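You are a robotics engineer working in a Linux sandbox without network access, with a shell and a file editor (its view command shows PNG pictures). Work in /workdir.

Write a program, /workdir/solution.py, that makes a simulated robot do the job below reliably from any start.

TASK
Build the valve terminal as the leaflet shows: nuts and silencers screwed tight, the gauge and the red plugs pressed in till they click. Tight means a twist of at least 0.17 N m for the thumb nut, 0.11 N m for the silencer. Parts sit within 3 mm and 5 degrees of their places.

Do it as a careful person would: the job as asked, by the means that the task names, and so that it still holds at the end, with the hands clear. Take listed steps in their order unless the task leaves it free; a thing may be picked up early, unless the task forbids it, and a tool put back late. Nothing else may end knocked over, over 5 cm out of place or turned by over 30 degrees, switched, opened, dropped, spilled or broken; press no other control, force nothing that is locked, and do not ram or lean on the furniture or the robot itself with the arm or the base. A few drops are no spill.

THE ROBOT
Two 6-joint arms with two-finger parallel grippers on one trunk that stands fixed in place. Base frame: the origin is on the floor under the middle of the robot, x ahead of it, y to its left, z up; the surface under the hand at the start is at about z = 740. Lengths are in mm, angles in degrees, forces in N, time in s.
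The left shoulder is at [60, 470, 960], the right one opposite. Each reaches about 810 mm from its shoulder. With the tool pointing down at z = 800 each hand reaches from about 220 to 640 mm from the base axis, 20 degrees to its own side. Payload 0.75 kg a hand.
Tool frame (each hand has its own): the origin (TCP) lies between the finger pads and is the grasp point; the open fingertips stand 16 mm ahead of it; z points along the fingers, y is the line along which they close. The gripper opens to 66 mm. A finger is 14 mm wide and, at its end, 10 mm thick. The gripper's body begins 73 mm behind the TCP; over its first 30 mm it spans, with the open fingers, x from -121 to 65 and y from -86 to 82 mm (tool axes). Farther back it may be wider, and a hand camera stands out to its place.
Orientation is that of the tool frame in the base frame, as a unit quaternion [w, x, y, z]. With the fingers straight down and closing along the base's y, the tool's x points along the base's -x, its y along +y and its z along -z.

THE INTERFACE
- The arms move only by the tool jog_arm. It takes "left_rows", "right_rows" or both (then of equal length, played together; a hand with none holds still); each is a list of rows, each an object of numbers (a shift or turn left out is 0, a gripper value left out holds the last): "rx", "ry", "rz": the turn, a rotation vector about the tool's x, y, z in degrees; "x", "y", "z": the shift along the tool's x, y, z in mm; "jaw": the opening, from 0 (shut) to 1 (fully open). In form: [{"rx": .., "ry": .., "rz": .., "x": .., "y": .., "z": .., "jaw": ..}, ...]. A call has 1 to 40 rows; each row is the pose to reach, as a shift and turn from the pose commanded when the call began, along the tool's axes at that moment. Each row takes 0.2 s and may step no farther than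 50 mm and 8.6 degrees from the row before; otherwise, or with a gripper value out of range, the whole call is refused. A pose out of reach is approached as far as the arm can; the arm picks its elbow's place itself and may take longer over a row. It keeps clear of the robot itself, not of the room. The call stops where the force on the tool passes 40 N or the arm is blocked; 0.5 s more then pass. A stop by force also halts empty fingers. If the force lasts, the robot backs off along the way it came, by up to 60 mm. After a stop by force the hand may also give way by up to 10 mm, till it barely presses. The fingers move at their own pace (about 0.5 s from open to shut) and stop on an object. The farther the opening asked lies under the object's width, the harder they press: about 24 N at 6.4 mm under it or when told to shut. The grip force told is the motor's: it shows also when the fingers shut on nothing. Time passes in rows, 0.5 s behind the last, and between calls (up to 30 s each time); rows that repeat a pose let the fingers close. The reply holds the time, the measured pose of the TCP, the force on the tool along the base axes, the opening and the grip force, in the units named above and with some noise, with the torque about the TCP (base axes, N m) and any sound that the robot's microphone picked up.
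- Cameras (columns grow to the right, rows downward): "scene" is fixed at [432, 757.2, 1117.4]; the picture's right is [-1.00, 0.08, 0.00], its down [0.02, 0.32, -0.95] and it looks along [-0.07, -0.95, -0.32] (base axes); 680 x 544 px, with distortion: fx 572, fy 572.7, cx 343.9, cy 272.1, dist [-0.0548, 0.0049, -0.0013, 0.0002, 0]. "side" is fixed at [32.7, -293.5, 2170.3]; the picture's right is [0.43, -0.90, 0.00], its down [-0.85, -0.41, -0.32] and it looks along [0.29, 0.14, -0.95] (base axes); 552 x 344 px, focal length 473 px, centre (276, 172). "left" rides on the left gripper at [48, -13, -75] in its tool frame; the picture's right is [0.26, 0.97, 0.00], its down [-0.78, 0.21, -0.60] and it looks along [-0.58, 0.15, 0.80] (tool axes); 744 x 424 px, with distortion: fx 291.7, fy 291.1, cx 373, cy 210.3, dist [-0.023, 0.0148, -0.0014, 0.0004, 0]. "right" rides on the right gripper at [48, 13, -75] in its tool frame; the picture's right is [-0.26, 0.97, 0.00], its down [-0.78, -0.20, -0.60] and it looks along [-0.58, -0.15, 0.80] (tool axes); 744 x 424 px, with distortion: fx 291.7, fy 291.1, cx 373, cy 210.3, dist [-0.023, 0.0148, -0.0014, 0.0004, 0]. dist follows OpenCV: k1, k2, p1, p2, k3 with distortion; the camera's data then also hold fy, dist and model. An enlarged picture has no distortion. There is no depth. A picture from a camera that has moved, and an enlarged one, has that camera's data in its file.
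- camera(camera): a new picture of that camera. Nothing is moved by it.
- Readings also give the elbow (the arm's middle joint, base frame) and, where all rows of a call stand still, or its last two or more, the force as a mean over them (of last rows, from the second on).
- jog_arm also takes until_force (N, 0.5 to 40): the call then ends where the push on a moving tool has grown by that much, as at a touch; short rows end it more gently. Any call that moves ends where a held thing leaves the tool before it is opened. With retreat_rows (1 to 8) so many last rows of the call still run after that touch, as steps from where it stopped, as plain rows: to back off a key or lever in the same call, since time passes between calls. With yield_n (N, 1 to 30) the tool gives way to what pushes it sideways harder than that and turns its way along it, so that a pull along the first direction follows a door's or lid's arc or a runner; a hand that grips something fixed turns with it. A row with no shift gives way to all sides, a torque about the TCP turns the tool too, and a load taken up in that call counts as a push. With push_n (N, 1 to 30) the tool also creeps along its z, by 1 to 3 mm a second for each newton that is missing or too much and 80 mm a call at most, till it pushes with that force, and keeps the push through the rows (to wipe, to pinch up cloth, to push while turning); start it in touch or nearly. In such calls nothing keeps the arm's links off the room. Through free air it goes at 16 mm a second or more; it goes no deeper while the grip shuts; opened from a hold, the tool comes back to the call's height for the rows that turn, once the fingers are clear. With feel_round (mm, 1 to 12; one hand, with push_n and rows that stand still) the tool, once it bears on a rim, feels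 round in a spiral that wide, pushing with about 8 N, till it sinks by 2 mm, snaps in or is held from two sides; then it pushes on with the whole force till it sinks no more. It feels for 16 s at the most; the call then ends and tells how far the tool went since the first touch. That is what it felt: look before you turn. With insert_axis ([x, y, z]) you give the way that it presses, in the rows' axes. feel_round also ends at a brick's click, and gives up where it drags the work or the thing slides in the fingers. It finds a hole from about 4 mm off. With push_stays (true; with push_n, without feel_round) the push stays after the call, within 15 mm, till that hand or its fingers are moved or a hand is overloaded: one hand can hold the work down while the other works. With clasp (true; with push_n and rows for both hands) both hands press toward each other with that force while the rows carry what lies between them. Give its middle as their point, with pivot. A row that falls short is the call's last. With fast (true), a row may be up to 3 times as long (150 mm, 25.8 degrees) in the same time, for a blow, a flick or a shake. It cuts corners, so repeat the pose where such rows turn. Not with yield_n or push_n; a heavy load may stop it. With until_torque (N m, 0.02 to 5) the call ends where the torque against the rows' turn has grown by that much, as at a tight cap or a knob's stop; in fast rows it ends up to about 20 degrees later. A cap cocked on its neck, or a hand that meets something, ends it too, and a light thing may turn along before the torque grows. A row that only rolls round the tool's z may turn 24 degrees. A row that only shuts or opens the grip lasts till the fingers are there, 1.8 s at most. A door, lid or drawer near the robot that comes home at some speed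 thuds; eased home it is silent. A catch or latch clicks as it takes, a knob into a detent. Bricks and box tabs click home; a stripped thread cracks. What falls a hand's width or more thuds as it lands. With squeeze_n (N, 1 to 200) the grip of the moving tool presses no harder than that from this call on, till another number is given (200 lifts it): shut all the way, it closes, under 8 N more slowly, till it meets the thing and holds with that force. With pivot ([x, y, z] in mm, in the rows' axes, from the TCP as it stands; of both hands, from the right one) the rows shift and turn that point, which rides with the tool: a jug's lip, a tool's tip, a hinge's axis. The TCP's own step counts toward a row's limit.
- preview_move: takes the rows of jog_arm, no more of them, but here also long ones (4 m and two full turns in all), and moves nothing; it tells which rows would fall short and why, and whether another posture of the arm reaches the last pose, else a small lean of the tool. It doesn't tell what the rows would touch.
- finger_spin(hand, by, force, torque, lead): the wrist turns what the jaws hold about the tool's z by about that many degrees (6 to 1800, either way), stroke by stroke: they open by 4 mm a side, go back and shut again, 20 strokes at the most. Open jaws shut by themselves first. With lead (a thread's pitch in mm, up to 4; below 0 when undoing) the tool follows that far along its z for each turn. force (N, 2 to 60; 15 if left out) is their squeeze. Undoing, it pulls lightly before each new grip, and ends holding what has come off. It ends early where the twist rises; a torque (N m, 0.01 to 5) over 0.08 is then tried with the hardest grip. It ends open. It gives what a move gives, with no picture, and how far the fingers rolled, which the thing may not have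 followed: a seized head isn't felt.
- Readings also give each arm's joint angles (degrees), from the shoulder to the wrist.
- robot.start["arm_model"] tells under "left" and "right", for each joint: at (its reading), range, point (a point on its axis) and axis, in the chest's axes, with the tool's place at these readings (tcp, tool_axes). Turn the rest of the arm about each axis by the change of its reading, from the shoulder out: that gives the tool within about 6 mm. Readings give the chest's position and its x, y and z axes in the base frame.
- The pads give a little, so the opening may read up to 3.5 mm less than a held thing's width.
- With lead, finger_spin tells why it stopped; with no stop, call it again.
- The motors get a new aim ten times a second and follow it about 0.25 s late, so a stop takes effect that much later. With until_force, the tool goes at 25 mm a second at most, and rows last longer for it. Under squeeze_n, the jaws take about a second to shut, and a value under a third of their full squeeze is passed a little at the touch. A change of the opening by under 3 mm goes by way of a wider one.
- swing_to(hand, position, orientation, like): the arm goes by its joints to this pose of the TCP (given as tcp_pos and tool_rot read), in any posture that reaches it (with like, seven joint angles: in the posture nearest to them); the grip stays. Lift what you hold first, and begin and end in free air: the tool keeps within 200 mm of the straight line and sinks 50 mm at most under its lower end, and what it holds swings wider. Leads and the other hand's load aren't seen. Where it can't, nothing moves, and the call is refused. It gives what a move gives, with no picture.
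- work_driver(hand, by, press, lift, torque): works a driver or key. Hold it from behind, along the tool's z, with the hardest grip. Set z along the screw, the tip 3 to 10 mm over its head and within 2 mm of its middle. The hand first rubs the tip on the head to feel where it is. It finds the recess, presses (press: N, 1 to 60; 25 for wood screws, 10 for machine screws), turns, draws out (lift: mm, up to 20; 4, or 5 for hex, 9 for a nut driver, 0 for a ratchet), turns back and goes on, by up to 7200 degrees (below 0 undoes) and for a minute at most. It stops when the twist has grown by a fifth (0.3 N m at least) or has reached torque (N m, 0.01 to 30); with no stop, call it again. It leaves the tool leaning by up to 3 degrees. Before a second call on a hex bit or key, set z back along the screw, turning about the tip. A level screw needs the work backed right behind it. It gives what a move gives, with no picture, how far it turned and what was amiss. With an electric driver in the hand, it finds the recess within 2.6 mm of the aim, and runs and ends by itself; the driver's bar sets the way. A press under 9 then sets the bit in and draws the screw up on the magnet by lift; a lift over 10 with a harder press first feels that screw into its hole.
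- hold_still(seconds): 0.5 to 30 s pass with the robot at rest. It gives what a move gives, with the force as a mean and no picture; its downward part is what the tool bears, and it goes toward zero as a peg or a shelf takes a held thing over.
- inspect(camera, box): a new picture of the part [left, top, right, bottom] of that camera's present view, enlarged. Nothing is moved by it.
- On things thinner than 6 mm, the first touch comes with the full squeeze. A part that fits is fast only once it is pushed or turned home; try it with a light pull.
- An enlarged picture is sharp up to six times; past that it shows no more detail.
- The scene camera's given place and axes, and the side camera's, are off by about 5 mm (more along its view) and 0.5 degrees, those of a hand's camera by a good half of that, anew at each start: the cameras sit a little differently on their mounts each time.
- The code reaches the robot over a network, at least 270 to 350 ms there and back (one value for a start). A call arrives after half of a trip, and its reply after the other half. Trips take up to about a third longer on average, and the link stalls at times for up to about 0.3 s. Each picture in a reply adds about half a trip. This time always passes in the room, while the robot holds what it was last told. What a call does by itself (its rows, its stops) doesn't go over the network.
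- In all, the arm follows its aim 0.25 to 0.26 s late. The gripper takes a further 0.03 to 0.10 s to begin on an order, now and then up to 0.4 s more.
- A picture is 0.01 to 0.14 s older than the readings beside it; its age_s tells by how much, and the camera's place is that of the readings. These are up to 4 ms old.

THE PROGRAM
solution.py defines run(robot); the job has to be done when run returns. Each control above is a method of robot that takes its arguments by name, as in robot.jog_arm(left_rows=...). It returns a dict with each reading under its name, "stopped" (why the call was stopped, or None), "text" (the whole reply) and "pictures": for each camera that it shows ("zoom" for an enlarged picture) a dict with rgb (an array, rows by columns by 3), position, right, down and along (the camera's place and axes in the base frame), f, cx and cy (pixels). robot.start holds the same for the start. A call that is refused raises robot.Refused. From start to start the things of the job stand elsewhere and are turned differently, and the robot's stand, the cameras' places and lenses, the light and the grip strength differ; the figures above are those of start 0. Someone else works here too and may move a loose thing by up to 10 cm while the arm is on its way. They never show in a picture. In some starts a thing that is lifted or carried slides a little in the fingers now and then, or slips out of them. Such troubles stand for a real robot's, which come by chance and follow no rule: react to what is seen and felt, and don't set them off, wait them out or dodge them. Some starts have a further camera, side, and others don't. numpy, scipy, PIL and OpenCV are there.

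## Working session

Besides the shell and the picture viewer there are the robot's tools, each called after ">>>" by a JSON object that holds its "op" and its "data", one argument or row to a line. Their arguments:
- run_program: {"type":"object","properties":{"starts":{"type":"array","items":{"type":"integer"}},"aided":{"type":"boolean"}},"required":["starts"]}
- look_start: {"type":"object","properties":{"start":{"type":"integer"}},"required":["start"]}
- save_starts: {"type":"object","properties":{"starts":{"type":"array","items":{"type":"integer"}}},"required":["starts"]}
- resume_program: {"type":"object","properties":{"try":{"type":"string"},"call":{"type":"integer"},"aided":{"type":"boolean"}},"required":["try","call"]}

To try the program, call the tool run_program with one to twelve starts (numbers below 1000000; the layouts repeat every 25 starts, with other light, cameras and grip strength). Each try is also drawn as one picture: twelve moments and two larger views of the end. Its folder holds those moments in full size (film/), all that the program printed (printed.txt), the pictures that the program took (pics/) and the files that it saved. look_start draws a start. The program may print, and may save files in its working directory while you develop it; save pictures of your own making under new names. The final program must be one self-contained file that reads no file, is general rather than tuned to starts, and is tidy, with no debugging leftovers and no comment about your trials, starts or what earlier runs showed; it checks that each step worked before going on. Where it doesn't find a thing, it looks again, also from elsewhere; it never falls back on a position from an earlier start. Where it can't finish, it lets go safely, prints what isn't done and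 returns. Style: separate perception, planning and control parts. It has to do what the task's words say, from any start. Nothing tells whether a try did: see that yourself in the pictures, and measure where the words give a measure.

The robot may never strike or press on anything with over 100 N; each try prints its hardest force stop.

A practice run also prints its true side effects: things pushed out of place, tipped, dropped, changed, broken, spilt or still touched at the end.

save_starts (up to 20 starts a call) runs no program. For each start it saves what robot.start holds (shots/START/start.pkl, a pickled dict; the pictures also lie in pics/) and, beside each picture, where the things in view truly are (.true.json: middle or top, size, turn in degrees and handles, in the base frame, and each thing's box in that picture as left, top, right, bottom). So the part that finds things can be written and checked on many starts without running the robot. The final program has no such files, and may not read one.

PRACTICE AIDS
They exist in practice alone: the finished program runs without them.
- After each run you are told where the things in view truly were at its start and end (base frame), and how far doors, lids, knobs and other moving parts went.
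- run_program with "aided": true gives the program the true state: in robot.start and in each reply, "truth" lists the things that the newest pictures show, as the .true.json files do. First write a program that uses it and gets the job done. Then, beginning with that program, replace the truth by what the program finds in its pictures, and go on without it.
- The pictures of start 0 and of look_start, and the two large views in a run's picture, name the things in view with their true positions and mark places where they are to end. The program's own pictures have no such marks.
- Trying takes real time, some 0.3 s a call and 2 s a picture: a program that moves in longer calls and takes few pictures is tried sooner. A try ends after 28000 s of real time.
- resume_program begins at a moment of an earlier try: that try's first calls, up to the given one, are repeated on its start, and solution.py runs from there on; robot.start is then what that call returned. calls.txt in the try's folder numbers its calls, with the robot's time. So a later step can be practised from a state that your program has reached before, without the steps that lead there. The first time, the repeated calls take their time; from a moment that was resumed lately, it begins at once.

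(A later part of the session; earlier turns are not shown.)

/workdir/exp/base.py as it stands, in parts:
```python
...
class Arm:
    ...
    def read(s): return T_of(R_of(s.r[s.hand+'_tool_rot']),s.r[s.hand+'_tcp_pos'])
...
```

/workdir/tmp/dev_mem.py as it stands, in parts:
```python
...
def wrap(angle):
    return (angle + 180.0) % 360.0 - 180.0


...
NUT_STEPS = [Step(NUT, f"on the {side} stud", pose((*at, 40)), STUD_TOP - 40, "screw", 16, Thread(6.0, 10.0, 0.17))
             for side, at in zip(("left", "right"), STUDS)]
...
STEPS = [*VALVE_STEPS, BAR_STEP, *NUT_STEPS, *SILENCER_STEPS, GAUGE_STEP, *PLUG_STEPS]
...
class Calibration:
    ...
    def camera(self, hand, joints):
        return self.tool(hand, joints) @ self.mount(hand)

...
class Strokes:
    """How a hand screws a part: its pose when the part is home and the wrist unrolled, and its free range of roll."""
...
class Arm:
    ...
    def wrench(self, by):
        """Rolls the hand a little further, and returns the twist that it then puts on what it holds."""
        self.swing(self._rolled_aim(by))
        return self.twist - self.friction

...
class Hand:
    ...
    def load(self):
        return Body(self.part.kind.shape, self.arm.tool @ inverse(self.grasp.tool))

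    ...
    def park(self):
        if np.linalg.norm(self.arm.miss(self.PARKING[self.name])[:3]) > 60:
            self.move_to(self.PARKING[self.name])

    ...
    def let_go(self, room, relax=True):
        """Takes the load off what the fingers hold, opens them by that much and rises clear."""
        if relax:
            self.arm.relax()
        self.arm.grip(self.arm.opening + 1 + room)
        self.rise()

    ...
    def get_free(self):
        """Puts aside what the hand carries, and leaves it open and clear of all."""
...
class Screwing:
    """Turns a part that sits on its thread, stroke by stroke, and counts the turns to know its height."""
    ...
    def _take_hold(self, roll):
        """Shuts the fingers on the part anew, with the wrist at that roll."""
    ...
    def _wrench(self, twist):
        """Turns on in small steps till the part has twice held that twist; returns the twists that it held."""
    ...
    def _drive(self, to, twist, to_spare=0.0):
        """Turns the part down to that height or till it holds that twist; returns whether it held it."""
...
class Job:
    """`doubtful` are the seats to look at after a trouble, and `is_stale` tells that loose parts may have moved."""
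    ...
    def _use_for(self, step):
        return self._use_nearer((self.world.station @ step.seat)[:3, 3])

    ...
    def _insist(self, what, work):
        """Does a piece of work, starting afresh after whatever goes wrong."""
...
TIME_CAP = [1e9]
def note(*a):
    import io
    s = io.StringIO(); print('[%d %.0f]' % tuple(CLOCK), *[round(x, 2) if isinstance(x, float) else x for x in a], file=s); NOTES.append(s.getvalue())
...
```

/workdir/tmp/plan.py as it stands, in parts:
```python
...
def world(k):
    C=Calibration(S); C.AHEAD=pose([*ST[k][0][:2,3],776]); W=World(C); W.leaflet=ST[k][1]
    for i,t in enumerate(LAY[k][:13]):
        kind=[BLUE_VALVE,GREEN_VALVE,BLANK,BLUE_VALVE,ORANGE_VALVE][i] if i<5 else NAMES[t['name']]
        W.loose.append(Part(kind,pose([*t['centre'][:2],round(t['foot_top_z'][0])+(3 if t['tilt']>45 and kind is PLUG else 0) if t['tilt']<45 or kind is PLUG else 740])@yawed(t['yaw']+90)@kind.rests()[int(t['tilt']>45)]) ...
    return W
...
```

```bash
cd /workdir; cat > tmp/creep.py <<'EOF'
import sys, glob, pickle, numpy as np
from scipy.spatial.transform import Rotation
np.set_printoptions(precision=3, suppress=True, linewidth=200)
def entries(d):
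    with open(d + '/log.pkl', 'rb') as f:
        while True:
            try: x = pickle.load(f)
            except EOFError: return
            if isinstance(x[2], dict): x[2].pop('pictures', None)
            yield x
def tw(r, h):
    w, x, y, z = r[h + '_tool_rot']; R = Rotation.from_quat([x, y, z, w]).as_matrix()
    return -np.array(r[h + '_wrist_torque']) @ R[:, 2]
G = {}
for d in sorted(glob.glob('/workdir/runs/035_start*')):
    L = list(entries(d)); steps = []
    for i, (n, kw, r) in enumerate(L[:-6]):
        if n == 'swing_to' and all(L[i + k][0] == 'hold_still' for k in range(1, 6)):
            h = kw['hand']; steps.append(([tw(L[i + k][2], h) for k in range(6)], [L[i + k][2]['time'] - r['time'] for k in range(6)], r[h + '_finger_force'], [L[i+k][2][h + '_joint angles'][6] for k in range(6)], kw['like'][6]))
    a = np.array([s[0] for s in steps]).reshape(4, 19, 6)
    print(d[-3:], 'grip', [round(np.mean([s[2] for s in steps[19 * k + 3:19 * k + 19]]), 1) for k in range(4)], np.array(steps[5][1]))
    for k, name in enumerate(('nut', 'nut', 'sil', 'sil')):
        for tag, sl in (('free', slice(0, 3)), ('0.7', slice(4, 9)), ('1.5', slice(9, 13)), ('4', slice(13, 19))):
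            G.setdefault((name, tag), []).extend(a[k, sl])
    if d.endswith('342'): print(L[-200][2].get('text', '')[:1500] if isinstance(L[-200][2], dict) else '')
for k, v in G.items(): print(k, np.mean(v, 0), np.std(v, 0))
EOF
./py tmp/creep.py
```

```text
342 grip [np.float64(33.0), np.float64(32.9), np.float64(32.9), np.float64(33.1)] [0.  1.4 2.7 4.1 5.4 6.7]
time: 2943.0
left_tcp_pos: [321.3, 426.2, 1032.2]
left_tool_rot: [-0.011, -0.02, 1.0, 0.008]
left_force: [1.0, 0.0, 0.4]
left_mean force: [-0.08, -0.14, -0.13]
left_wrist_torque: [0.02, 0.0, -0.02]
left_gripper_width: 39.0
left_finger_force: 0.1
left_joint angles: [10.0, -16.5, 0.0, 112.8, -0.7, 85.2, 12.3]
left_elbow: [30.9, 474.7, 1265.2]
right_tcp_pos: [435.7, -175.4, 799.9]
right_tool_rot: [-0.004, 0.96, -0.279, 0.008]
right_force: [-0.3, -0.7, -0.3]
right_mean force: [-0.83, -0.46, -0.16]
right_wrist_torque: [-0.03, -0.04, 0.21]
right_gripper_width: 18.7
right_finger_force: 33.0
right_joint angles: [38.3, 36.2, 0.0, 87.7, -0.6, 55.1, -109.0]
right_elbow: [236.6, -332.1, 1168.0]
chest position: [-0.1, 0.0, 959.9]
chest axes: [[1.0, 0.0, -0.0001], [0.0, 1.0, 0.0], [0.0001, 0.0, 1.0]]
344 grip [np.float64(24.1), np.float64(24.0), np.float64(24.0), np.float64(24.0)] [0.  1.4 2.7 4.1 5.5 6.9]
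348 grip [np.float64(33.0), np.float64(33.1), np.float64(33.0), np.float64(33.0)] [0.  1.3 2.7 4.  5.3 6.7]
349 grip [np.float64(33.0), np.float64(33.2), np.float64(32.9), np.float64(32.9)] [0.  1.3 2.6 4.  5.3 6.6]
353 grip [np.float64(31.0), np.float64(30.8), np.float64(30.9), np.float64(31.0)] [0.  1.4 2.8 4.1 5.5 6.9]
362 grip [np.float64(33.0), np.float64(33.0), np.float64(33.0), np.float64(33.1)] [0.  1.2 2.5 3.8 5.1 6.4]
('nut', 'free') [0.023 0.024 0.024 0.021 0.025 0.019] [0.037 0.035 0.033 0.034 0.032 0.037]
('nut', '0.7') [0.27  0.208 0.178 0.164 0.157 0.149] [0.057 0.043 0.038 0.037 0.033 0.036]
('nut', '1.5') [0.325 0.243 0.202 0.182 0.164 0.155] [0.072 0.063 0.059 0.055 0.055 0.055]
('nut', '4') [0.326 0.244 0.21  0.183 0.172 0.161] [0.1   0.088 0.077 0.07  0.066 0.067]
('sil', 'free') [0.028 0.031 0.033 0.03  0.035 0.026] [0.063 0.057 0.053 0.049 0.043 0.051]
('sil', '0.7') [0.208 0.19  0.171 0.162 0.154 0.153] [0.072 0.067 0.073 0.064 0.067 0.067]
('sil', '1.5') [0.226 0.221 0.207 0.196 0.18  0.167] [0.096 0.09  0.091 0.085 0.084 0.087]
('sil', '4') [0.219 0.219 0.2   0.185 0.174 0.164] [0.073 0.072 0.078 0.077 0.081 0.078]
```

```bash
cd /workdir; for r in 342 344 348 349 353 362; do echo "$r: "; grep -E "wrench| TIGHT |eased|spin .* 6 " runs/035_start$r/notes.txt | grep -v "\] M " | awk '/TIGHT the thumb nut on the right/{print; exit} {print}' | sed 's/  */ /g' | cut -c1-120; done
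```

```text
342: 
[789 1553] spin 109.81 6 False 0.2 0.01 [-0.19 -0.65 -1.39] 23.9
[795 1566] spin 225 6 True 0.09 0.03 [-1.67 0.37 -1.88] 23.5
[797 1568] wrench [0.25 0.28] 0.05 0.06 [-2.06 0.87 -1.92] 22.7 
[799 1571] eased 0.2
[810 1585] eased 0.39
[830 1635] spin 225 6 True -0.07 0.01 [-0.33 -0.11 0.72] 23.9
[833 1639] wrench [0.2 0.31 0.38] 0.07 -0.12 [-0.23 -0.21 0.68] 23.9 
[841 1651] TIGHT the thumb nut on the left stud True
[854 1689] spin 225 6 True 0.07 0.01 [-0.08 0.25 0.18] 23.9
[856 1691] wrench [0.26 0.38] 0.05 0.04 [-0.08 0.25 0.16] 23.9 
[864 1701] TIGHT the thumb nut on the right stud True
344: 
[957 1875] spin 108.75 6 False 0.2 0.09 [ 0.06 0.11 -0. ] 24.0
[963 1890] spin 225 6 True 0.05 0.09 [-0.84 0.49 -1.15] 23.4
[965 1892] wrench [0.22 0.29] 0.07 0.02 [-0.93 0.59 -1.28] 23.8 
[967 1896] eased 0.2
[972 1904] eased 0.35
[1005 1967] spin 225 6 True -0.11 0.03 [-2.23 -0.06 -1.2 ] 23.4
[1016 1984] wrench [0.18 0.12 0.09 0.13 0.24 0.33 0.21] 0.07 -0.23 [-0.84 0.83 -2.02] 24.1 
[1019 1988] spin 225 6 True -0.28 0.0 [ 0.37 1.71 -2.13] 23.3
[1025 1996] wrench [0.19 0.27 0.11 0.09 0.13 0.4 ] 0.07 -0.37 [ 2.94 1.56 -2.42] 23.4 
[1033 2007] TIGHT the thumb nut on the left stud True
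[1047 2045] spin 225 6 True 0.08 -0.01 [-0.61 0.99 0.08] 23.4
[1051 2050] wrench [0.19 0.22 0.34 0.36] 0.07 0.02 [-0.21 0.99 -0.18] 23.4 
[1059 2060] TIGHT the thumb nut on the right stud True
348: 
[789 1491] spin 112.03 6 False 0.19 0.11 [-0.5 -0.4 -1.95] 23.4
[795 1504] spin 225 6 True 0.09 0.0 [-1.42 0.8 -2.27] 24.0
[797 1506] wrench [0.15 0.23] 0.07 0.06 [-1.81 1.2 -2.28] 23.7 
[799 1509] eased 0.19
[810 1524] eased 0.39
[830 1570] spin 225 6 True -0.07 0.02 [-0.49 0.65 -1.26] 23.2
[833 1573] wrench [0.22 0.33 0.43] 0.07 -0.11 [-0.88 0.46 -1.4 ] 23.3 
[841 1585] TIGHT the thumb nut on the left stud True
[855 1620] spin 225 6 True 0.1 0.1 [-0.24 1.12 0.09] 23.1
[858 1624] wrench [0.13 0.26 0.37] 0.07 0.05 [-0.05 1.13 0.14] 23.1 
[866 1634] TIGHT the thumb nut on the right stud True
349: 
[839 1562] spin 110.66 6 False 0.19 0.06 [-0.73 -1.03 -1.91] 23.3
[845 1583] spin 225 6 True -0.21 -0.02 [ 0.44 0.29 -1.92] 23.1
[849 1588] wrench [0.12 0.13 0.1 0.13] 0.04 -0.28 [ 0.65 -0.01 -1.99] 23.1 
[851 1593] eased 0.19
[856 1601] eased 0.33
[874 1643] spin 225 6 False -0.12 0.25 [ 0. -0.29 -0.3 ] 23.4
[876 1647] spin 27.38 6 True -0.17 0.07 [-0. 0.01 -0.54] 23.4
[884 1661] wrench [0.15 0.21 0.35 0.42] 0.04 -0.23 [-0.31 0.19 -0.53] 23.3 
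[892 1673] TIGHT the thumb nut on the left stud True
[903 1701] spin 225 6 True 0.02 -0.03 [-0.1 -0.39 0.42] 23.4
[905 1703] wrench [0.26 0.29] 0.04 -0.01 [-0.19 -0.4 0.49] 23.4 
[913 1713] TIGHT the thumb nut on the right stud True
353: 
[719 1466] spin 110.2 6 False 0.2 0.03 [ 0.87 -0.65 -0.53] 23.5
[725 1481] spin 225 6 True 0.09 0.1 [-0.63 -0.29 -1.29] 23.6
[727 1483] wrench [0.35 0.25] 0.04 0.06 [-0.52 -0.1 -1.42] 23.7 
[729 1486] eased 0.2
[734 1494] eased 0.39
[753 1540] spin 225 6 True -0.04 0.04 [1.29 1.26 0.57] 23.8
[757 1544] wrench [0.26 0.25 0.2 0.25] 0.06 -0.11 [0.5 0.56 0.31] 23.4 
[765 1557] TIGHT the thumb nut on the left stud True
[778 1594] spin 225 6 True 0.11 0.04 [0.61 0.39 1.37] 23.6
[780 1596] wrench [0.25 0.31] 0.04 0.07 [0.73 0.39 1.26] 23.6 
[788 1607] TIGHT the thumb nut on the right stud True
362: 
[780 1478] spin 109.17 6 False 0.2 0.12 [0.59 0.78 0.17] 23.4
[786 1492] spin 225 6 True 0.07 0.13 [-0.5 -0.2 -0.66] 23.4
[788 1494] wrench [0.25 0.31] 0.05 0.04 [-0.5 -0.11 -0.69] 23.5 
[790 1497] eased 0.2
[795 1504] eased 0.37
[820 1550] spin 225 6 True 0.07 0.02 [-1.03 0.09 0.25] 23.8
[822 1552] wrench [0.31 0.38] 0.05 0.04 [-1.12 0.29 0.14] 23.7 
[830 1563] TIGHT the thumb nut on the left stud True
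[841 1588] spin 225 6 True 0.09 0.03 [-0.04 -0.29 0.01] 23.4
[843 1590] wrench [0.29 0.38] 0.05 0.06 [-0.03 -0.39 -0.01] 23.4 
[851 1600] TIGHT the thumb nut on the right stud True
```

```bash
cd /workdir; cat > tmp/creep2.py <<'EOF'
exec(open('tmp/creep.py').read().split('G = {}')[0])
import re
for d in sorted(glob.glob('/workdir/runs/035_start*')):
    L = list(entries(d)); steps = []
    for i, (n, kw, r) in enumerate(L[:-6]):
        if n == 'swing_to' and all(L[i + k][0] == 'hold_still' for k in range(1, 6)):
            h = kw['hand']; steps.append([tw(L[i + k][2], h) for k in range(6)])
    a = np.array(steps).reshape(4, 19, 6)[:, 3:]
    yaws = np.array([float(m.group(1).split()[3]) for l in open(d + '/notes.txt') if (m := re.match(r'\[\d+ \d+\] M (-?\d.*)', l))]).reshape(4, 16)
    for k in range(2):
        print(d[-3:], k, 'first', ' '.join('%5.2f' % x for x in a[k, :, 0]))
        print('      last ', ' '.join('%5.2f' % x for x in a[k, :, 4:].mean(1)))
        print('      turn       ', ' '.join('%5.0f' % -((x + 180) % 360 - 180) for x in np.diff(yaws[k])))
EOF
./py tmp/creep2.py; ./nt 035_start349 835 915 'steer|match|arrive|fit|held|so far|back|lowered' | cut -c1-200
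```

```text
342 0 first  0.11  0.20  0.29  0.24  0.29  0.31  0.30  0.30  0.29  0.23  0.22  0.29  0.43  0.51  0.50  0.46
      last   0.12  0.15  0.15  0.12  0.19  0.15  0.14  0.18  0.16  0.15 -0.00  0.17  0.21  0.22  0.17  0.18
      turn           -0     1    -0    -0     1     1    -0    -0     1    -0    -0     1     1     1     1
342 1 first  0.12  0.35  0.24  0.34  0.25  0.35  0.38  0.45  0.41  0.49  0.43  0.41  0.35  0.31  0.23  0.36
      last   0.09  0.10  0.20  0.14  0.21  0.13  0.21  0.24  0.16  0.20  0.21  0.16  0.20  0.21  0.05  0.20
      turn            1     1     1    -0     1     1     1     1     1     1     1     1    -0    -0     1
344 0 first  0.14  0.35  0.24  0.30  0.34  0.23  0.35  0.31  0.33  0.31  0.20  0.22  0.18  0.13  0.17  0.21
      last   0.09  0.14  0.12  0.17  0.16  0.17  0.17  0.15  0.14  0.19  0.16  0.15  0.16  0.07  0.05  0.16
      turn            1     1    -0     1    -0     1     1     1    -0     1    -0    -0    -0    -0    -0
344 1 first  0.05  0.25  0.20  0.24  0.21  0.27  0.38  0.18  0.31  0.27  0.27  0.21  0.17  0.17  0.33  0.32
      last   0.07  0.22  0.15  0.21  0.10  0.18  0.19  0.07  0.18  0.19  0.20  0.13  0.01  0.07  0.20  0.20
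      turn           -0     1    -0    -0     1    -0     1    -0     1    -0    -0    -0    -0    -0     1
348 0 first  0.12  0.27  0.37  0.38  0.29  0.20  0.39  0.35  0.37  0.27  0.27  0.22  0.27  0.44  0.46  0.48
      last   0.11  0.22  0.19  0.18  0.12  0.22  0.21  0.21  0.22  0.13  0.17  0.07  0.22  0.22  0.24  0.25
      turn           -0     1    -0     1    -0     1    -0     1    -0    -0    -0     1     1     1     1
348 1 first  0.14  0.33  0.14  0.31  0.29  0.27  0.37  0.42  0.46  0.41  0.50  0.41  0.41  0.37  0.28  0.23
      last   0.08  0.12  0.13  0.11  0.15  0.16  0.18  0.18  0.19  0.25  0.25  0.25  0.27  0.23  0.24  0.04
      turn           -0     1     1     1    -0     1     2     1     1     1     1     1    -0    -0    -0
349 0 first  0.10  0.23  0.28  0.18  0.25  0.25  0.22  0.22  0.23  0.16  0.31  0.45  0.47  0.44  0.36  0.34
      last   0.11  0.14  0.16  0.10  0.16  0.14  0.14  0.06 -0.02  0.00  0.22  0.21  0.28  0.23  0.17  0.22
      turn           -0    -0    -0    -0    -0    -0    -0    -0    -0    -0     1     1     1    -0    -0
349 1 first  0.09  0.33  0.20  0.28  0.17  0.34  0.25  0.35  0.38  0.30  0.27  0.28  0.32  0.39  0.32  0.41
      last   0.07  0.18  0.10  0.15  0.15  0.16  0.08  0.15  0.14  0.18  0.09  0.10  0.18  0.18  0.11  0.21
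      turn            1    -0     1    -0     1     2     1     1     2     4     3     4     4     4     4
353 0 first  0.09  0.22  0.25  0.30  0.22  0.25  0.20  0.30  0.32  0.30  0.23  0.17  0.29  0.40  0.48  0.42
      last   0.08  0.16  0.16  0.17  0.12  0.18  0.11  0.18  0.15  0.19  0.16  0.06  0.13  0.18  0.18  0.20
      turn            1    -0     1    -0     1    -0     1    -0     1    -0    -0     1     1     2     1
353 1 first  0.12  0.23  0.17  0.22  0.23  0.28  0.28  0.33  0.34  0.39  0.39  0.31  0.28  0.22  0.22  0.33
      last   0.09  0.11  0.14  0.13  0.12  0.13  0.12  0.12  0.15  0.19  0.17  0.15  0.18  0.16  0.08  0.23
      turn            1    -0     1    -0     1     2     1     1     2     1    -0     1    -0    -0     1
362 0 first  0.14  0.31  0.28  0.34  0.34  0.34  0.35  0.36  0.39  0.38  0.35  0.29  0.18  0.21  0.28  0.43
      last   0.13  0.11  0.19  0.15  0.16  0.15  0.17  0.16  0.16  0.17  0.22  0.15  0.10  0.05  0.21  0.22
      turn            1    -0     1    -0     1     1     1     1     1    -0     1    -0    -0    -0     1
362 1 first  0.09  0.19  0.31  0.35  0.33  0.23  0.32  0.21  0.35  0.32  0.24  0.27  0.35  0.43  0.48  0.42
      last   0.10  0.15  0.16  0.16  0.16  0.16  0.19  0.20  0.18  0.20  0.03  0.15  0.20  0.19  0.19  0.23
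      turn           -0     1    -0     1    -0     1    -0     1    -0    -0    -0     1     2     2     1
[837 1552] hold [-1.24 -0.44 -1.82 -0.06 0.35 0.02] 23.3
[838 1556] spin 213.83 22 False 0.5 0.07 [1.06 -0.49 -2.09] 23.3
[839 1562] spin 110.66 6 False 0.19 0.06 [-0.73 -1.03 -1.91] 23.3
[843 1572] hold [-0.85 -0.23 -2.02 0.06 0.25 0.13] 23.1
[844 1582] TEXT jog_arm stopped in row 26 (right hand): the torque grew by the amount asked; the commanded pose is now the measured one
[845 1583] spin 225 6 True -0.21 -0.02 [0.44 0.29 -1.92] 23.1
[849 1588] wrench [0.12 0.13 0.1 0.13] 0.04 -0.28 [0.65 -0.01 -1.99] 23.1 
[851 1593] eased 0.19
[855 1599] hold [-0.45 0.08 -1.72 0.07 0.21 -0.2] 23.1
[856 1601] eased 0.33
[863 1613] truth seat right thumb nut [-0.12 1.09 0.27] yaw -110.8 tilt 0.83 0 [414.0, -228.0, 826.0] 21.0
[863 1613] check the thumb nut on the right stud 0.33 [0.18 -0.43 1.31 0.77 0.58 0.04]
[872 1632] hold [-0.39 -0.28 -0.05 -0.22 -0.25 0.37] 23.4
[873 1634] spin 72.6 22 False 0.5 0.04 [-0.2 0.12 -0.16] 23.4
[874 1643] spin 225 6 False -0.12 0.25 [0. -0.29 -0.3] 23.4
[875 1646] TEXT jog_arm stopped in row 5 (right hand): the torque grew by the amount asked; the commanded pose is now the measured one
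[876 1647] spin 27.38 6 True -0.17 0.07 [-0. 0.01 -0.54] 23.4
[880 1656] hold [-0.2 0.1 -0.07 -0.18 0. 0.22] 23.8
[884 1661] wrench [0.15 0.21 0.35 0.42] 0.04 -0.23 [-0.31 0.19 -0.53] 23.3 
[892 1673] truth seat right thumb nut [-0.71 1.28 -0.16] yaw 3.22 tilt 0.37 0 [414.0, -48.0, 825.0] -93.0
[892 1673] check the thumb nut on the left stud 0.0 [-0.13 -0.12 0.68 0.45 0.23 0.07]
[892 1673] TIGHT the thumb nut on the left stud True
[901 1691] hold [0.7 0.23 0.95 0.02 -0.2 0.12] 23.8
[902 1700] TEXT jog_arm stopped in row 20 (right hand): the torque grew by the amount asked; the commanded pose is now the measured one
[903 1701] spin 225 6 True 0.02 -0.03 [-0.1 -0.39 0.42] 23.4
[905 1703] wrench [0.26 0.29] 0.04 -0.01 [-0.19 -0.4 0.49] 23.4 
[913 1713] truth seat right thumb nut [-0.11 1.05 1.11] yaw 5.15 tilt 0.98 0 [414.0, -228.0, 825.0] -95.0
[913 1713] check the thumb nut on the right stud 0.0 [0.15 -0.39 0.99 0.91 0.61 -0.01]
[913 1713] TIGHT the thumb nut on the right stud True
```

```bash
cd /workdir; cat > tmp/ed4.py <<'EOF'
import sys; sys.path.insert(0,'/workdir/tmp'); from sub import sub
sub('70', '''        """Turns the part home; returns whether it then held the twist that counts as tight."""
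        is_tight = self._drive(-2.0, self.step.thread.twist, self.TO_SPARE)
        self.world.seated[self.step] = 0.0
        return is_tight
''', '''        """Turns the part home; returns whether it then held the twist that counts as tight.

        The clamp gives a little under a nut, so that is turned on for as much as the fingers can pass to it."""
        is_tight = self._drive(-2.0, self.step.thread.twist, self.TO_SPARE)
        if is_tight and self.step in NUT_STEPS:
            self._wrench(np.inf)
        self.world.seated[self.step] = 0.0
        return is_tight and "crack" not in self.arm.heard
''')
EOF
python3 tmp/ed4.py; cat > exp/tight2.py <<'EOF'

TIME_CAP[0] = 3500
def measure(job, robot, tag, steps, pause):
    for step in NUT_STEPS:
        try:
            hand = job._use_for(step); arm = hand.arm; s = Screwing(hand, step)
            seat = (job.world.station @ step.seat)[:3, 3]
            def yaw():
                for cam in (hand.name, 'scene'):
                    r = robot.camera(camera=cam)
                    ts = [t for t in r.get('truth') or [] if t['name'] == 'thumb nut' and np.linalg.norm((np.array(t['centre']) - seat)[:2]) < 12]
                    if ts: return ts[0]['yaw']
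                return np.nan
            s._take_hold(s.strokes.first)
            y0, tw, ys = yaw(), [], []
            for k, by in enumerate(steps):
                tw.append(arm.wrench(by))
                if k % pause == pause - 1: ys.append(-wrap(yaw() - y0))
            note('M', tag, step, 'twist', np.array(tw), 'turned', np.array(ys), 'heard', arm.heard[-60:])
            hand.let_go(Strokes.ROOM)
        except Trouble as e:
            note('M trouble', e); hand.get_free()
def job(robot):
    j = Job(robot)
    j._insist("finding the manifold", j._calibrate)
    for step in STEPS[:8]:
        j._insist(step, functools.partial(j._advance_to, step))
    measure(j, robot, 'test', [4] * 8, 1)
    measure(j, robot, 'over', [6] * 24, 4)
    for hand in j.hands.values(): hand.park()
EOF
./mk exp/tight2.py; grep -n "heard" -r runs/033_start303/notes.txt | head -5 | cut -c1-200
```

```text
836:[1162 2225] TEXT jog_arm the right tool went since the first touch: [-0.1, 0.1, -0.8] | heard: snap | stopped in row 3 (right hand): it sank and bears again, or is held from two sides; the command
864:[1200 2295] TEXT jog_arm the right tool went since the first touch: [0.1, -0.4, -0.8] | heard: snap | stopped in row 3 (right hand): it sank and bears again, or is held from two sides; the command
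894:[1240 2360] TEXT jog_arm the right tool went since the first touch: [-0.3, -0.3, -0.8] | heard: snap | stopped in row 3 (right hand): it sank and bears again, or is held from two sides; the comman
```

>>> {"op": "run_program", "data": {
  "starts": [374,378,379,382,384,389],
  "aided": true
}}

```text
start 374: the program ran to its end; ended at 1836 s after 1060 calls; force stops 0; side effects: none; picture: runs/036_start374/film.png
truly, at the start (base frame, mm): solenoid valve middle [599.0, -69.0, 763.0], turned -126.0 degrees; solenoid valve middle [334.0, 140.0, 763.0], turned -9.0 degrees; blanking block middle [684.0, 173.0, 757.0], turned -43.0 degrees; solenoid valve middle [405.0, 165.0, 763.0], turned 42.0 degrees; solenoid valve middle [569.0, 79.0, 763.0], turned 25.0 degrees; clamp bar middle [482.0, 22.0, 745.0], turned -78.0 degrees; thumb nut middle [642.0, -347.0, 749.0], turned 179.0 degrees; silencer middle [330.0, -433.0, 762.0], turned 91.0 degrees; blanking plug middle [698.0, -416.0, 754.0], turned -95.0 degrees; thumb nut middle [508.0, -120.0, 749.0], turned -94.0 degrees; silencer middle [608.0, -470.0, 762.0], turned -158.0 degrees; blanking plug middle [533.0, -163.0, 754.0], turned 80.0 degrees; pressure gauge middle [524.0, -294.0, 757.0], turned -7.0 degrees
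truly, at the end (base frame, mm): solenoid valve middle [424.0, -82.0, 799.0], turned -91.0 degrees; solenoid valve middle [425.0, -109.0, 799.0], turned -90.0 degrees; blanking block middle [425.0, -137.0, 793.0], turned -90.0 degrees; solenoid valve middle [424.0, -166.0, 799.0], turned -90.0 degrees; solenoid valve middle [424.0, -193.0, 799.0], turned -90.0 degrees; clamp bar middle [414.0, -138.0, 811.0], turned -90.0 degrees; thumb nut middle [414.0, -228.0, 825.0], turned 151.0 degrees; silencer middle [330.0, -433.0, 762.0], turned 91.0 degrees; blanking plug middle [698.0, -416.0, 754.0], turned -95.0 degrees; thumb nut middle [414.0, -48.0, 825.0], turned -82.0 degrees; silencer middle [608.0, -470.0, 762.0], turned -158.0 degrees; blanking plug middle [533.0, -163.0, 754.0], turned 80.0 degrees; pressure gauge middle [524.0, -294.0, 757.0], turned -7.0 degrees; light sensor middle [603.0, 402.0, 770.0], turned -90.0 degrees; reflector middle [659.0, 402.0, 773.0], turned -90.0 degrees

start 378: the program ran to its end; ended at 1832 s after 1022 calls; force stops 0; side effects: none; picture: runs/036_start378/film.png
truly, at the start (base frame, mm): solenoid valve middle [446.0, 131.0, 763.0], turned -74.0 degrees; solenoid valve middle [506.0, -75.0, 763.0], turned 158.0 degrees; blanking block middle [645.0, 274.0, 757.0], turned 42.0 degrees; solenoid valve middle [491.0, 207.0, 763.0], turned -134.0 degrees; solenoid valve middle [372.0, 249.0, 763.0], turned -47.0 degrees; clamp bar middle [584.0, 68.0, 745.0], turned 116.0 degrees; thumb nut middle [568.0, -248.0, 749.0], turned -24.0 degrees; silencer middle [332.0, -307.0, 762.0], turned 151.0 degrees; blanking plug middle [374.0, -412.0, 754.0], turned -164.0 degrees; thumb nut middle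 [515.0, -208.0, 749.0], turned 102.0 degrees; silencer middle [731.0, -384.0, 762.0], turned 124.0 degrees; blanking plug middle [323.0, -80.0, 754.0], turned -92.0 degrees; pressure gauge middle [569.0, -97.0, 757.0], turned 69.0 degrees
truly, at the end (base frame, mm): solenoid valve middle [424.0, 18.0, 799.0], turned -90.0 degrees; solenoid valve middle [424.0, -10.0, 799.0], turned -90.0 degrees; blanking block middle [424.0, -38.0, 793.0], turned -91.0 degrees; solenoid valve middle [424.0, -66.0, 799.0], turned -90.0 degrees; solenoid valve middle [424.0, -94.0, 799.0], turned -90.0 degrees; clamp bar middle [414.0, -38.0, 811.0], turned 90.0 degrees; thumb nut middle [414.0, 52.0, 825.0], turned -121.0 degrees; silencer middle [332.0, -307.0, 762.0], turned 151.0 degrees; blanking plug middle [374.0, -412.0, 754.0], turned -164.0 degrees; thumb nut middle [414.0, -128.0, 825.0], turned 85.0 degrees; silencer middle [731.0, -384.0, 762.0], turned 124.0 degrees; blanking plug middle [323.0, -80.0, 754.0], turned -92.0 degrees; pressure gauge middle [569.0, -97.0, 757.0], turned 69.0 degrees; light sensor middle [604.0, 502.0, 770.0], turned -90.0 degrees; reflector middle [659.0, 502.0, 773.0], turned -90.0 degrees

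start 379: the program ran to its end; ended at 1748 s after 942 calls; force stops 0; side effects: none; picture: runs/036_start379/film.png
truly, at the start (base frame, mm): solenoid valve middle [543.0, 119.0, 763.0], turned -178.0 degrees; solenoid valve middle [481.0, -185.0, 763.0], turned -10.0 degrees; blanking block middle [551.0, -45.0, 757.0], turned 136.0 degrees; solenoid valve middle [397.0, 154.0, 763.0], turned -167.0 degrees; solenoid valve middle [311.0, 137.0, 763.0], turned -66.0 degrees; clamp bar middle [699.0, 171.0, 745.0], turned 172.0 degrees; thumb nut middle [489.0, 128.0, 749.0], turned -101.0 degrees; silencer middle [457.0, -293.0, 762.0], turned -43.0 degrees; blanking plug middle [532.0, -354.0, 754.0], turned 6.0 degrees; thumb nut middle [551.0, -207.0, 749.0], turned 135.0 degrees; silencer middle [573.0, -315.0, 762.0], turned -49.0 degrees; blanking plug middle [563.0, -277.0, 754.0], turned -148.0 degrees; pressure gauge middle [272.0, -395.0, 757.0], turned 120.0 degrees
truly, at the end (base frame, mm): solenoid valve middle [374.0, -66.0, 799.0], turned -90.0 degrees; solenoid valve middle [374.0, -10.0, 799.0], turned -90.0 degrees; blanking block middle [374.0, -38.0, 793.0], turned -90.0 degrees; solenoid valve middle [374.0, 18.0, 799.0], turned -90.0 degrees; solenoid valve middle [374.0, -94.0, 799.0], turned -91.0 degrees; clamp bar middle [364.0, -38.0, 811.0], turned 90.0 degrees; thumb nut middle [364.0, 52.0, 825.0], turned 146.0 degrees; silencer middle [457.0, -293.0, 762.0], turned -43.0 degrees; blanking plug middle [532.0, -354.0, 754.0], turned 6.0 degrees; thumb nut middle [364.0, -128.0, 825.0], turned -120.0 degrees; silencer middle [573.0, -315.0, 762.0], turned -49.0 degrees; blanking plug middle [563.0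, -277.0, 754.0], turned -148.0 degrees; pressure gauge middle [272.0, -395.0, 757.0], turned 120.0 degrees; light sensor middle [554.0, 502.0, 770.0], turned -90.0 degrees; reflector middle [609.0, 502.0, 773.0], turned -90.0 degrees; side guide middle [637.0, 576.0, 749.0], turned 0.0 degrees

start 382: the program ran to its end; ended at 1811 s after 989 calls; force stops 0; side effects: none; picture: runs/036_start382/film.png
truly, at the start (base frame, mm): solenoid valve middle [676.0, 257.0, 763.0], turned -120.0 degrees; solenoid valve middle [347.0, 158.0, 763.0], turned 170.0 degrees; blanking block middle [458.0, 190.0, 757.0], turned 45.0 degrees; solenoid valve middle [448.0, 264.0, 763.0], turned -25.0 degrees; solenoid valve middle [397.0, 180.0, 763.0], turned 179.0 degrees; clamp bar middle [584.0, 91.0, 745.0], turned -47.0 degrees; thumb nut middle [317.0, 37.0, 749.0], turned -149.0 degrees; silencer middle [507.0, -80.0, 762.0], turned 109.0 degrees; blanking plug middle [387.0, -522.0, 754.0], turned 85.0 degrees; thumb nut middle [574.0, -110.0, 749.0], turned -166.0 degrees; silencer middle [400.0, -296.0, 762.0], turned -171.0 degrees; blanking plug middle [316.0, -268.0, 754.0], turned -150.0 degrees; pressure gauge middle [562.0, -205.0, 757.0], turned 75.0 degrees
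truly, at the end (base frame, mm): solenoid valve middle [424.0, -66.0, 799.0], turned -90.0 degrees; solenoid valve middle [424.0, -10.0, 799.0], turned -89.0 degrees; blanking block middle [424.0, -38.0, 793.0], turned -90.0 degrees; solenoid valve middle [424.0, 18.0, 799.0], turned -89.0 degrees; solenoid valve middle [425.0, -94.0, 799.0], turned -89.0 degrees; clamp bar middle [413.0, -37.0, 811.0], turned -90.0 degrees; thumb nut middle [414.0, 52.0, 825.0], turned -8.0 degrees; silencer middle [507.0, -80.0, 762.0], turned 109.0 degrees; blanking plug middle [387.0, -522.0, 754.0], turned 85.0 degrees; thumb nut middle [414.0, -128.0, 825.0], turned -138.0 degrees; silencer middle [400.0, -296.0, 762.0], turned -171.0 degrees; blanking plug middle [316.0, -268.0, 754.0], turned -150.0 degrees; pressure gauge middle [562.0, -205.0, 757.0], turned 75.0 degrees; light sensor middle [603.0, 502.0, 770.0], turned -90.0 degrees; reflector middle [659.0, 502.0, 773.0], turned -90.0 degrees

start 384: the program ran to its end; ended at 1870 s after 987 calls; force stops 1, the hardest at 50 N; side effects: none; picture: runs/036_start384/film.png
truly, at the start (base frame, mm): solenoid valve middle [302.0, 107.0, 763.0], turned 133.0 degrees; solenoid valve middle [397.0, 100.0, 763.0], turned 156.0 degrees; blanking block middle [438.0, 16.0, 757.0], turned 8.0 degrees; solenoid valve middle [494.0, 176.0, 763.0], turned 30.0 degrees; solenoid valve middle [410.0, 195.0, 763.0], turned -46.0 degrees; clamp bar middle [536.0, -49.0, 745.0], turned 90.0 degrees; thumb nut middle [570.0, -417.0, 749.0], turned -6.0 degrees; silencer middle [406.0, -364.0, 762.0], turned 63.0 degrees; blanking plug middle [540.0, -215.0, 754.0], turned 172.0 degrees; thumb nut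 middle [491.0, -168.0, 749.0], turned 123.0 degrees; silencer middle [526.0, -267.0, 762.0], turned -13.0 degrees; blanking plug middle [494.0, -307.0, 754.0], turned -15.0 degrees; pressure gauge middle [335.0, -365.0, 757.0], turned -47.0 degrees
truly, at the end (base frame, mm): solenoid valve middle [374.0, -116.0, 799.0], turned -90.0 degrees; solenoid valve middle [374.0, -60.0, 799.0], turned -90.0 degrees; blanking block middle [374.0, -88.0, 793.0], turned -90.0 degrees; solenoid valve middle [374.0, -32.0, 799.0], turned -90.0 degrees; solenoid valve middle [374.0, -144.0, 799.0], turned -90.0 degrees; clamp bar middle [364.0, -88.0, 811.0], turned 90.0 degrees; thumb nut middle [364.0, 2.0, 825.0], turned -18.0 degrees; silencer middle [406.0, -364.0, 762.0], turned 63.0 degrees; blanking plug middle [540.0, -215.0, 754.0], turned 172.0 degrees; thumb nut middle [364.0, -178.0, 825.0], turned 171.0 degrees; silencer middle [526.0, -267.0, 762.0], turned -13.0 degrees; blanking plug middle [494.0, -307.0, 754.0], turned -15.0 degrees; pressure gauge middle [335.0, -365.0, 757.0], turned -47.0 degrees; light sensor middle [554.0, 452.0, 770.0], turned -90.0 degrees; reflector middle [609.0, 452.0, 773.0], turned -90.0 degrees; side guide middle [637.0, 526.0, 749.0], turned 0.0 degrees
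Trouble with the blue valve on place 4: the right arm did not get where it should (stopped in row 8 (right hand): the held thing left the tool; the commanded pose is now the measured one).
Trouble with the clamp bar over the studs: the fingers did not shut on the clamp bar as they should.

start 389: the program ran to its end; ended at 1817 s after 1019 calls; force stops 0; side effects: none; picture: runs/036_start389/film.png
truly, at the start (base frame, mm): solenoid valve middle [450.0, 174.0, 763.0], turned -87.0 degrees; solenoid valve middle [737.0, 171.0, 763.0], turned 58.0 degrees; blanking block middle [468.0, 241.0, 757.0], turned 133.0 degrees; solenoid valve middle [376.0, 221.0, 763.0], turned -20.0 degrees; solenoid valve middle [622.0, 27.0, 763.0], turned 113.0 degrees; clamp bar middle [553.0, -52.0, 745.0], turned 94.0 degrees; thumb nut middle [577.0, 199.0, 749.0], turned -22.0 degrees; silencer middle [512.0, -273.0, 762.0], turned -114.0 degrees; blanking plug middle [366.0, -478.0, 754.0], turned 180.0 degrees; thumb nut middle [330.0, -331.0, 749.0], turned 107.0 degrees; silencer middle [344.0, -418.0, 762.0], turned 165.0 degrees; blanking plug middle [387.0, -515.0, 754.0], turned 165.0 degrees; pressure gauge middle [599.0, -271.0, 757.0], turned 35.0 degrees
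truly, at the end (base frame, mm): solenoid valve middle [424.0, -66.0, 799.0], turned -89.0 degrees; solenoid valve middle [424.0, -10.0, 799.0], turned -90.0 degrees; blanking block middle [424.0, -38.0, 793.0], turned -90.0 degrees; solenoid valve middle [424.0, 18.0, 799.0], turned -89.0 degrees; solenoid valve middle [424.0, -94.0, 799.0], turned -91.0 degrees; clamp bar middle [413.0, -37.0, 811.0], turned 90.0 degrees; thumb nut middle [414.0, 52.0, 825.0], turned 136.0 degrees; silencer middle [512.0, -273.0, 762.0], turned -114.0 degrees; blanking plug middle [366.0, -478.0, 754.0], turned 180.0 degrees; thumb nut middle [414.0, -128.0, 825.0], turned -150.0 degrees; silencer middle [344.0, -418.0, 762.0], turned 165.0 degrees; blanking plug middle [387.0, -515.0, 754.0], turned 165.0 degrees; pressure gauge middle [599.0, -271.0, 757.0], turned 35.0 degrees; light sensor middle [603.0, 502.0, 770.0], turned -90.0 degrees; reflector middle [659.0, 502.0, 773.0], turned -90.0 degrees
```

```bash
cd /workdir; cp final_v1.py solution.py; for r in 374 378 379 382 384 389; do echo "$r: grip $(grep -o 'finger_force[^,]*' runs/036_start$r/notes.txt | head -1)"; grep -E "wrench| TIGHT |\] M |crack" runs/036_start$r/notes.txt | sed 's/  */ /g; s/the thumb nut on the //; s/\[ /[/g; s/ \]/]/g' | cut -c1-260; done
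```

```text
374: grip 
[817 1511] wrench [0.16 0.22] 0.04 -0.26 [0.47 0.16 -2.59] 23.8 
[853 1580] wrench [0.13 0.13 0.24 0.26 0.33] 0.04 -0.18 [-0.07 -0.03 0.32] 23.4 
[861 1589] wrench [0.39 0.37 0.28 0.27 0.11 0.22 0.43] 0.04 -0.29 [-0.69 0.85 0.18] 23.4 
[869 1600] TIGHT left stud True
[887 1633] wrench [0.14 0.15 0.16 0.18 0.17 0.19 0.25] 0.04 -0.01 [-0.36 -0.52 -0.55] 23.3 
[894 1641] wrench [0.25 0.25 0.26 0.28] 0.04 -0.07 [-0.47 -0.43 -0.72] 23.3 
[902 1649] wrench [0.32 0.4 0.37 0.43 0.41 0.38 0.2] 0.04 -0.19 [-0.88 -0.14 -1.05] 24.0 
[910 1660] TIGHT right stud True
[936 1692] M test left stud twist [0.21 0.4 0.42 0.35 0.28 0.21 0.08 0.17] turned [-0. -0. -0. -0. -0. -0. -0. -0.] heard 
[966 1725] M test right stud twist [0.33 0.28 0.22 0.12 0.27 0.39 0.38 0.37] turned [-0. 1. 1. 1. 1. 1. 2. 3.] heard 
[1010 1774] M over left stud twist [0.28 0.38 0.28 0.21 0.1 0.23 0.45 0.36 0.23 0.19 0.3 0.45 0.4 0.22 0.18 0.28 0.42 0.34 0.24 0.13 0.2 0.41 0.34 0.26] turned [-0. 1. 1. 1. 1. 2.] heard 
[1055 1825] M over right stud twist [0.27 0.2 0.08 0.26 0.34 0.3 0.16 0.12 0.21 0.38 0.28 0.24 0.16 0.15 0.36 0.32 0.21 0.19 0.16 0.32 0.33 0.26 0.26 0.12] turned [1. 2. 3. 4. 5. 6.] heard 
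378: grip 
[778 1464] wrench [0.16 0.19] 0.05 -0.29 [1.18 -0.53 -0.45] 23.3 
[813 1537] wrench [0.34 0.29] 0.04 -0.22 [0.67 0.72 -0.33] 23.8 
[821 1545] wrench [0.19 0.24 0.45 0.44 0.43 0.42 0.26] 0.04 -0.33 [0.56 0.93 -0.76] 23.9 
[829 1556] TIGHT left stud True
[849 1597] wrench [0.09 0.11 0.11 0.12 0.28 0.14 0.28] 0.05 0.07 [0.89 -0.3 0.62] 23.8 
[857 1606] wrench [0.18 0.16 0.29 0.17 0.28 0.36 0.26] 0.05 -0.05 [0.9 -0.37 0.64] 23.4 
[865 1616] TIGHT right stud True
[892 1652] M test left stud twist [0.34 0.46 0.41 0.4 0.4 0.27 0.14 0.26] turned [1. 1. 1. 1. 1. 2. 2. 2.] heard 
[924 1697] M test right stud twist [0.26 0.29 0.37 0.13 0.22 0.39 0.28 0.36] turned [2. 6. 7. 7. 8. 8. 12. 16.] heard 
[970 1758] M over left stud twist [0.35 0.52 0.33 0.36 0.17 0.32 0.53 0.43 0.3 0.19 0.34 0.5 0.39 0.28 0.23 0.28 0.49 0.39 0.3 0.18 0.28 0.44 0.4 0.35] turned [-0. 1. 1. 1. 2. 3.] heard 
[1017 1820] M over right stud twist [0.33 0.39 0.38 0.44 0.44 0.55 0.49 0.53 0.35 0.36 0.26 0.32 0.58 0.45 0.47 0.22 0.22 0.42 0.46 0.31 0.24 0.16 0.38 0.48] turned [18. 40. 41. 43. 44. 46.] heard 
379: grip 
[697 1358] wrench [0.17 0.19] 0.04 -0.23 [0.17 0.59 -2.48] 23.6 
[733 1436] wrench [0.14 0.23 0.29 0.3] 0.06 -0.26 [0.3 -0.35 -0.08] 23.3 
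[741 1445] wrench [0.36 0.41 0.52 0.46 0.38 0.25 0.17] 0.06 -0.37 [-0. -0.35 -0.49] 23.5 
[749 1456] TIGHT left stud True
[764 1490] wrench [0.26 0.28] 0.04 0.28 [1.31 0.6 0.47] 23.4 
[772 1500] wrench [0.19 0.3 0.27 0.4 0.32 0.35 0.37] 0.04 0.17 [1.63 -0.51 0.44] 23.4 
[780 1511] TIGHT right stud True
[812 1555] M test left stud twist [0.16 0.24 0.44 0.5 0.4 0.37 0.2 0.23] turned [-0. -0. -0. 1. 1. 1. 1. 1.] heard 
[844 1603] M test right stud twist [0.29 0.35 0.35 0.39 0.43 0.4 0.46 0.51] turned [3. 6. 10. 14. 18. 21. 25. 29.] heard 
[891 1671] M trouble the left arm did not get where it should (stopped (left hand): the held thing left the tool; the commanded pose is now the measured one)
[937 1735] M over right stud twist [0.53 0.47 0.36 0.31 0.22 0.43 0.43 0.58 0.42 0.38 0.25 0.28 0.57 0.49 0.29 0.2 0.25 0.41 0.42 0.32 0.22 0.14 0.31 0.45] turned [8. 15. 17. 18. 19. 21.] heard 
382: grip 
[728 1405] wrench [0.28 0.31] 0.05 0.04 [-0.31 0.45 -1.33] 23.5 
[768 1488] wrench [0.14 0.12 0.15 0.13 0.19 0.27 0.26] 0.05 -0.41 [-0.65 0.13 -0.65] 23.5 
[776 1497] wrench [0.28 0.29 0.35 0.39 0.38 0.28 0.16] 0.05 -0.52 [-1.15 0.14 -0.97] 23.9 
[784 1508] TIGHT left stud True
[804 1549] wrench [0.08 0.1 0.12 0.17 0.16 0.12 0.15] 0.05 0.19 [0.42 -0.23 0.61] 23.2 
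[813 1560] wrench [0.19 0.17 0.16 0.24 0.28 0.37] 0.05 0.08 [0.19 -0.13 0.47] 23.2 
[821 1569] wrench [0.3 0.48 0.32 0.39 0.17 0.11 0.3] 0.05 -0.03 [0.15 -0.12 -0.27] 23.2 
[829 1580] TIGHT right stud True
[857 1618] M test left stud twist [0.09 0.13 0.25 0.33 0.41 0.28 0.29 0.18] turned [-0. -0. -0. -0. 1. 1. 1. 1.] heard 
[889 1666] M test right stud twist [0.31 0.29 0.27 0.2 0.18 0.22 0.37 0.44] turned [1. 1. 2. 2. 2. 2. 2. 3.] heard 
[936 1732] M over left stud twist [0.08 0.22 0.37 0.33 0.24 0.14 0.24 0.44 0.42 0.29 0.2 0.1 0.46 0.46 0.39 0.31 0.48 0.23 0.24 0.45 0.17 0.31 0.55 0.15] turned [1. 2. 2. 3. 3. 3.] heard 
[938 1735] M trouble the left arm did not get where it should (stopped (left hand): the held thing left the tool; the commanded pose is now the measured one)
[984 1800] M over right stud twist [0.41 0.32 0.21 0.13 0.34 0.38 0.35 0.23 0.13 0.33 0.39 0.37 0.29 0.12 0.26 0.39 0.27 0.27 0.16 0.22 0.38 0.31 0.25 0.17] turned [1. 2. 3. 3. 4. 5.] heard 
384: grip 
[754 1503] wrench [0.06 0.08 0.09 0.18 0.24] 0.04 -0.26 [0.49 0.45 0.23] 23.7 
[783 1565] wrench [0.39 0.41] 0.04 -0.1 [-0.46 -0.17 0.84] 23.9 
[795 1582] wrench [0.29 0.45 0.52 0.38 0.39 0.2 0.29] 0.04 -0.21 [-1.41 -0.9 -0.19] 23.5 
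[803 1594] TIGHT left stud True
[820 1633] wrench [0.17 0.35 0.36] 0.04 0.07 [-0.11 0.56 0.44] 23.7 
[828 1642] wrench [0.37 0.48 0.5 0.49 0.35 0.13 0.45] 0.04 -0.04 [0.09 0.18 0.05] 23.1 
[836 1653] TIGHT right stud True
[862 1689] M test left stud twist [0.38 0.16 0.25 0.41 0.55 0.56 0.52 0.5] turned [-0. -0. -0. 1. 1. 2. 2. 3.] heard 
[894 1735] M test right stud twist [0.37 0.18 0.33 0.45 0.61 0.52 0.5 0.32] turned [-0. -0. 1. 1. 1. 2. 3. 3.] heard 
[936 1795] M trouble the left arm did not get where it should (stopped (left hand): the force on the tool passed its limit at 50 N (the readings are from after the stop); the commanded pose is now the measured one)
[982 1858] M over right stud twist [0.35 0.1 0.38 0.65 0.39 0.33 0.21 0.34 0.59 0.53 0.35 0.26 0.3 0.46 0.53 0.37 0.32 0.28 0.45 0.42 0.34 0.28 0.19 0.36] turned [1. 2. 3. 4. 5. 6.] heard 
389: grip 
[762 1423] wrench [0.02 0.14 0.16] 0.07 -0.27 [0.47 0.53 -0.45] 23.1 
[801 1504] wrench [0.15 0.17 0.15 0.21 0.27 0.19 0.27] 0.07 -0.39 [-0.69 -0.28 -0.8] 23.6 
[809 1513] wrench [0.25 0.34 0.34 0.27 0.17 0.21 0.35] 0.07 -0.5 [-1.1 -0.68 -1.03] 23.1 
[817 1525] TIGHT left stud True
[838 1566] wrench [0.07 0.15 0.14 0.08 0.13 0.15 0.2] 0.07 0.13 [0.72 -0.2 1.47] 23.7 
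[847 1576] wrench [0.18 0.19 0.21 0.25 0.32 0.36] 0.07 0.02 [0. -0.72 1.25] 23.3 
[855 1585] wrench [0.31 0.35 0.28 0.2 0.13 0.15 0.33] 0.07 -0.1 [-0.63 -0.74 0.61] 23.2 
[863 1596] TIGHT right stud True
[890 1632] M test left stud twist [0.25 0.2 0.1 0.12 0.32 0.33 0.31 0.32] turned [-0. -0. -0. -0. -0. 1. 1. 2.] heard 
[922 1678] M test right stud twist [0.25 0.4 0.35 0.27 0.21 0.15 0.02 0.13] turned [-0. 1. 1. 2. 2. 2. 2. 2.] heard 
[968 1741] M over left stud twist [0.26 0.12 0.16 0.42 0.29 0.29 0.17 0.08 0.23 0.36 0.3 0.17 0.07 0.24 0.35 0.43 0.17 0.36 0.48 0.21 0.23 0.05 0.18 0.24] turned [-0. 1. 2. 3. 4. 4.] heard 
[1014 1805] M over right stud twist [0.28 0.34 0.26 0.18 0.18 0.18 0.46 0.33 0.18 0.14 0.15 0.42 0.31 0.26 0.19 0.19 0.37 0.34 0.25 0.18 0.15 0.36 0.4 0.29] turned [1. 2. 3. 3. 4. 5.] heard 
```

```bash
cd /workdir; grep -n -E "TROUBLE|stops so far|force on|hardest" runs/036_start384/notes.txt | head -8 | cut -c1-330
```

```text
133:[153 322] TROUBLE the blue valve on place 4 the right arm did not get where it should (stopped in row 8 (right hand): the held thing left the tool; the commanded pose is now the measured one) 
361:[446 847] TROUBLE the clamp bar over the studs the fingers did not shut on the clamp bar as they should 
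671:[935 1794] TEXT swing_to stopped (left hand): the force on the tool passed its limit at 50 N (the readings are from after the stop); the commanded pose is now the measured one
672:[936 1795] M trouble the left arm did not get where it should (stopped (left hand): the force on the tool passed its limit at 50 N (the readings are from after the stop); the commanded pose is now the measured one)
```

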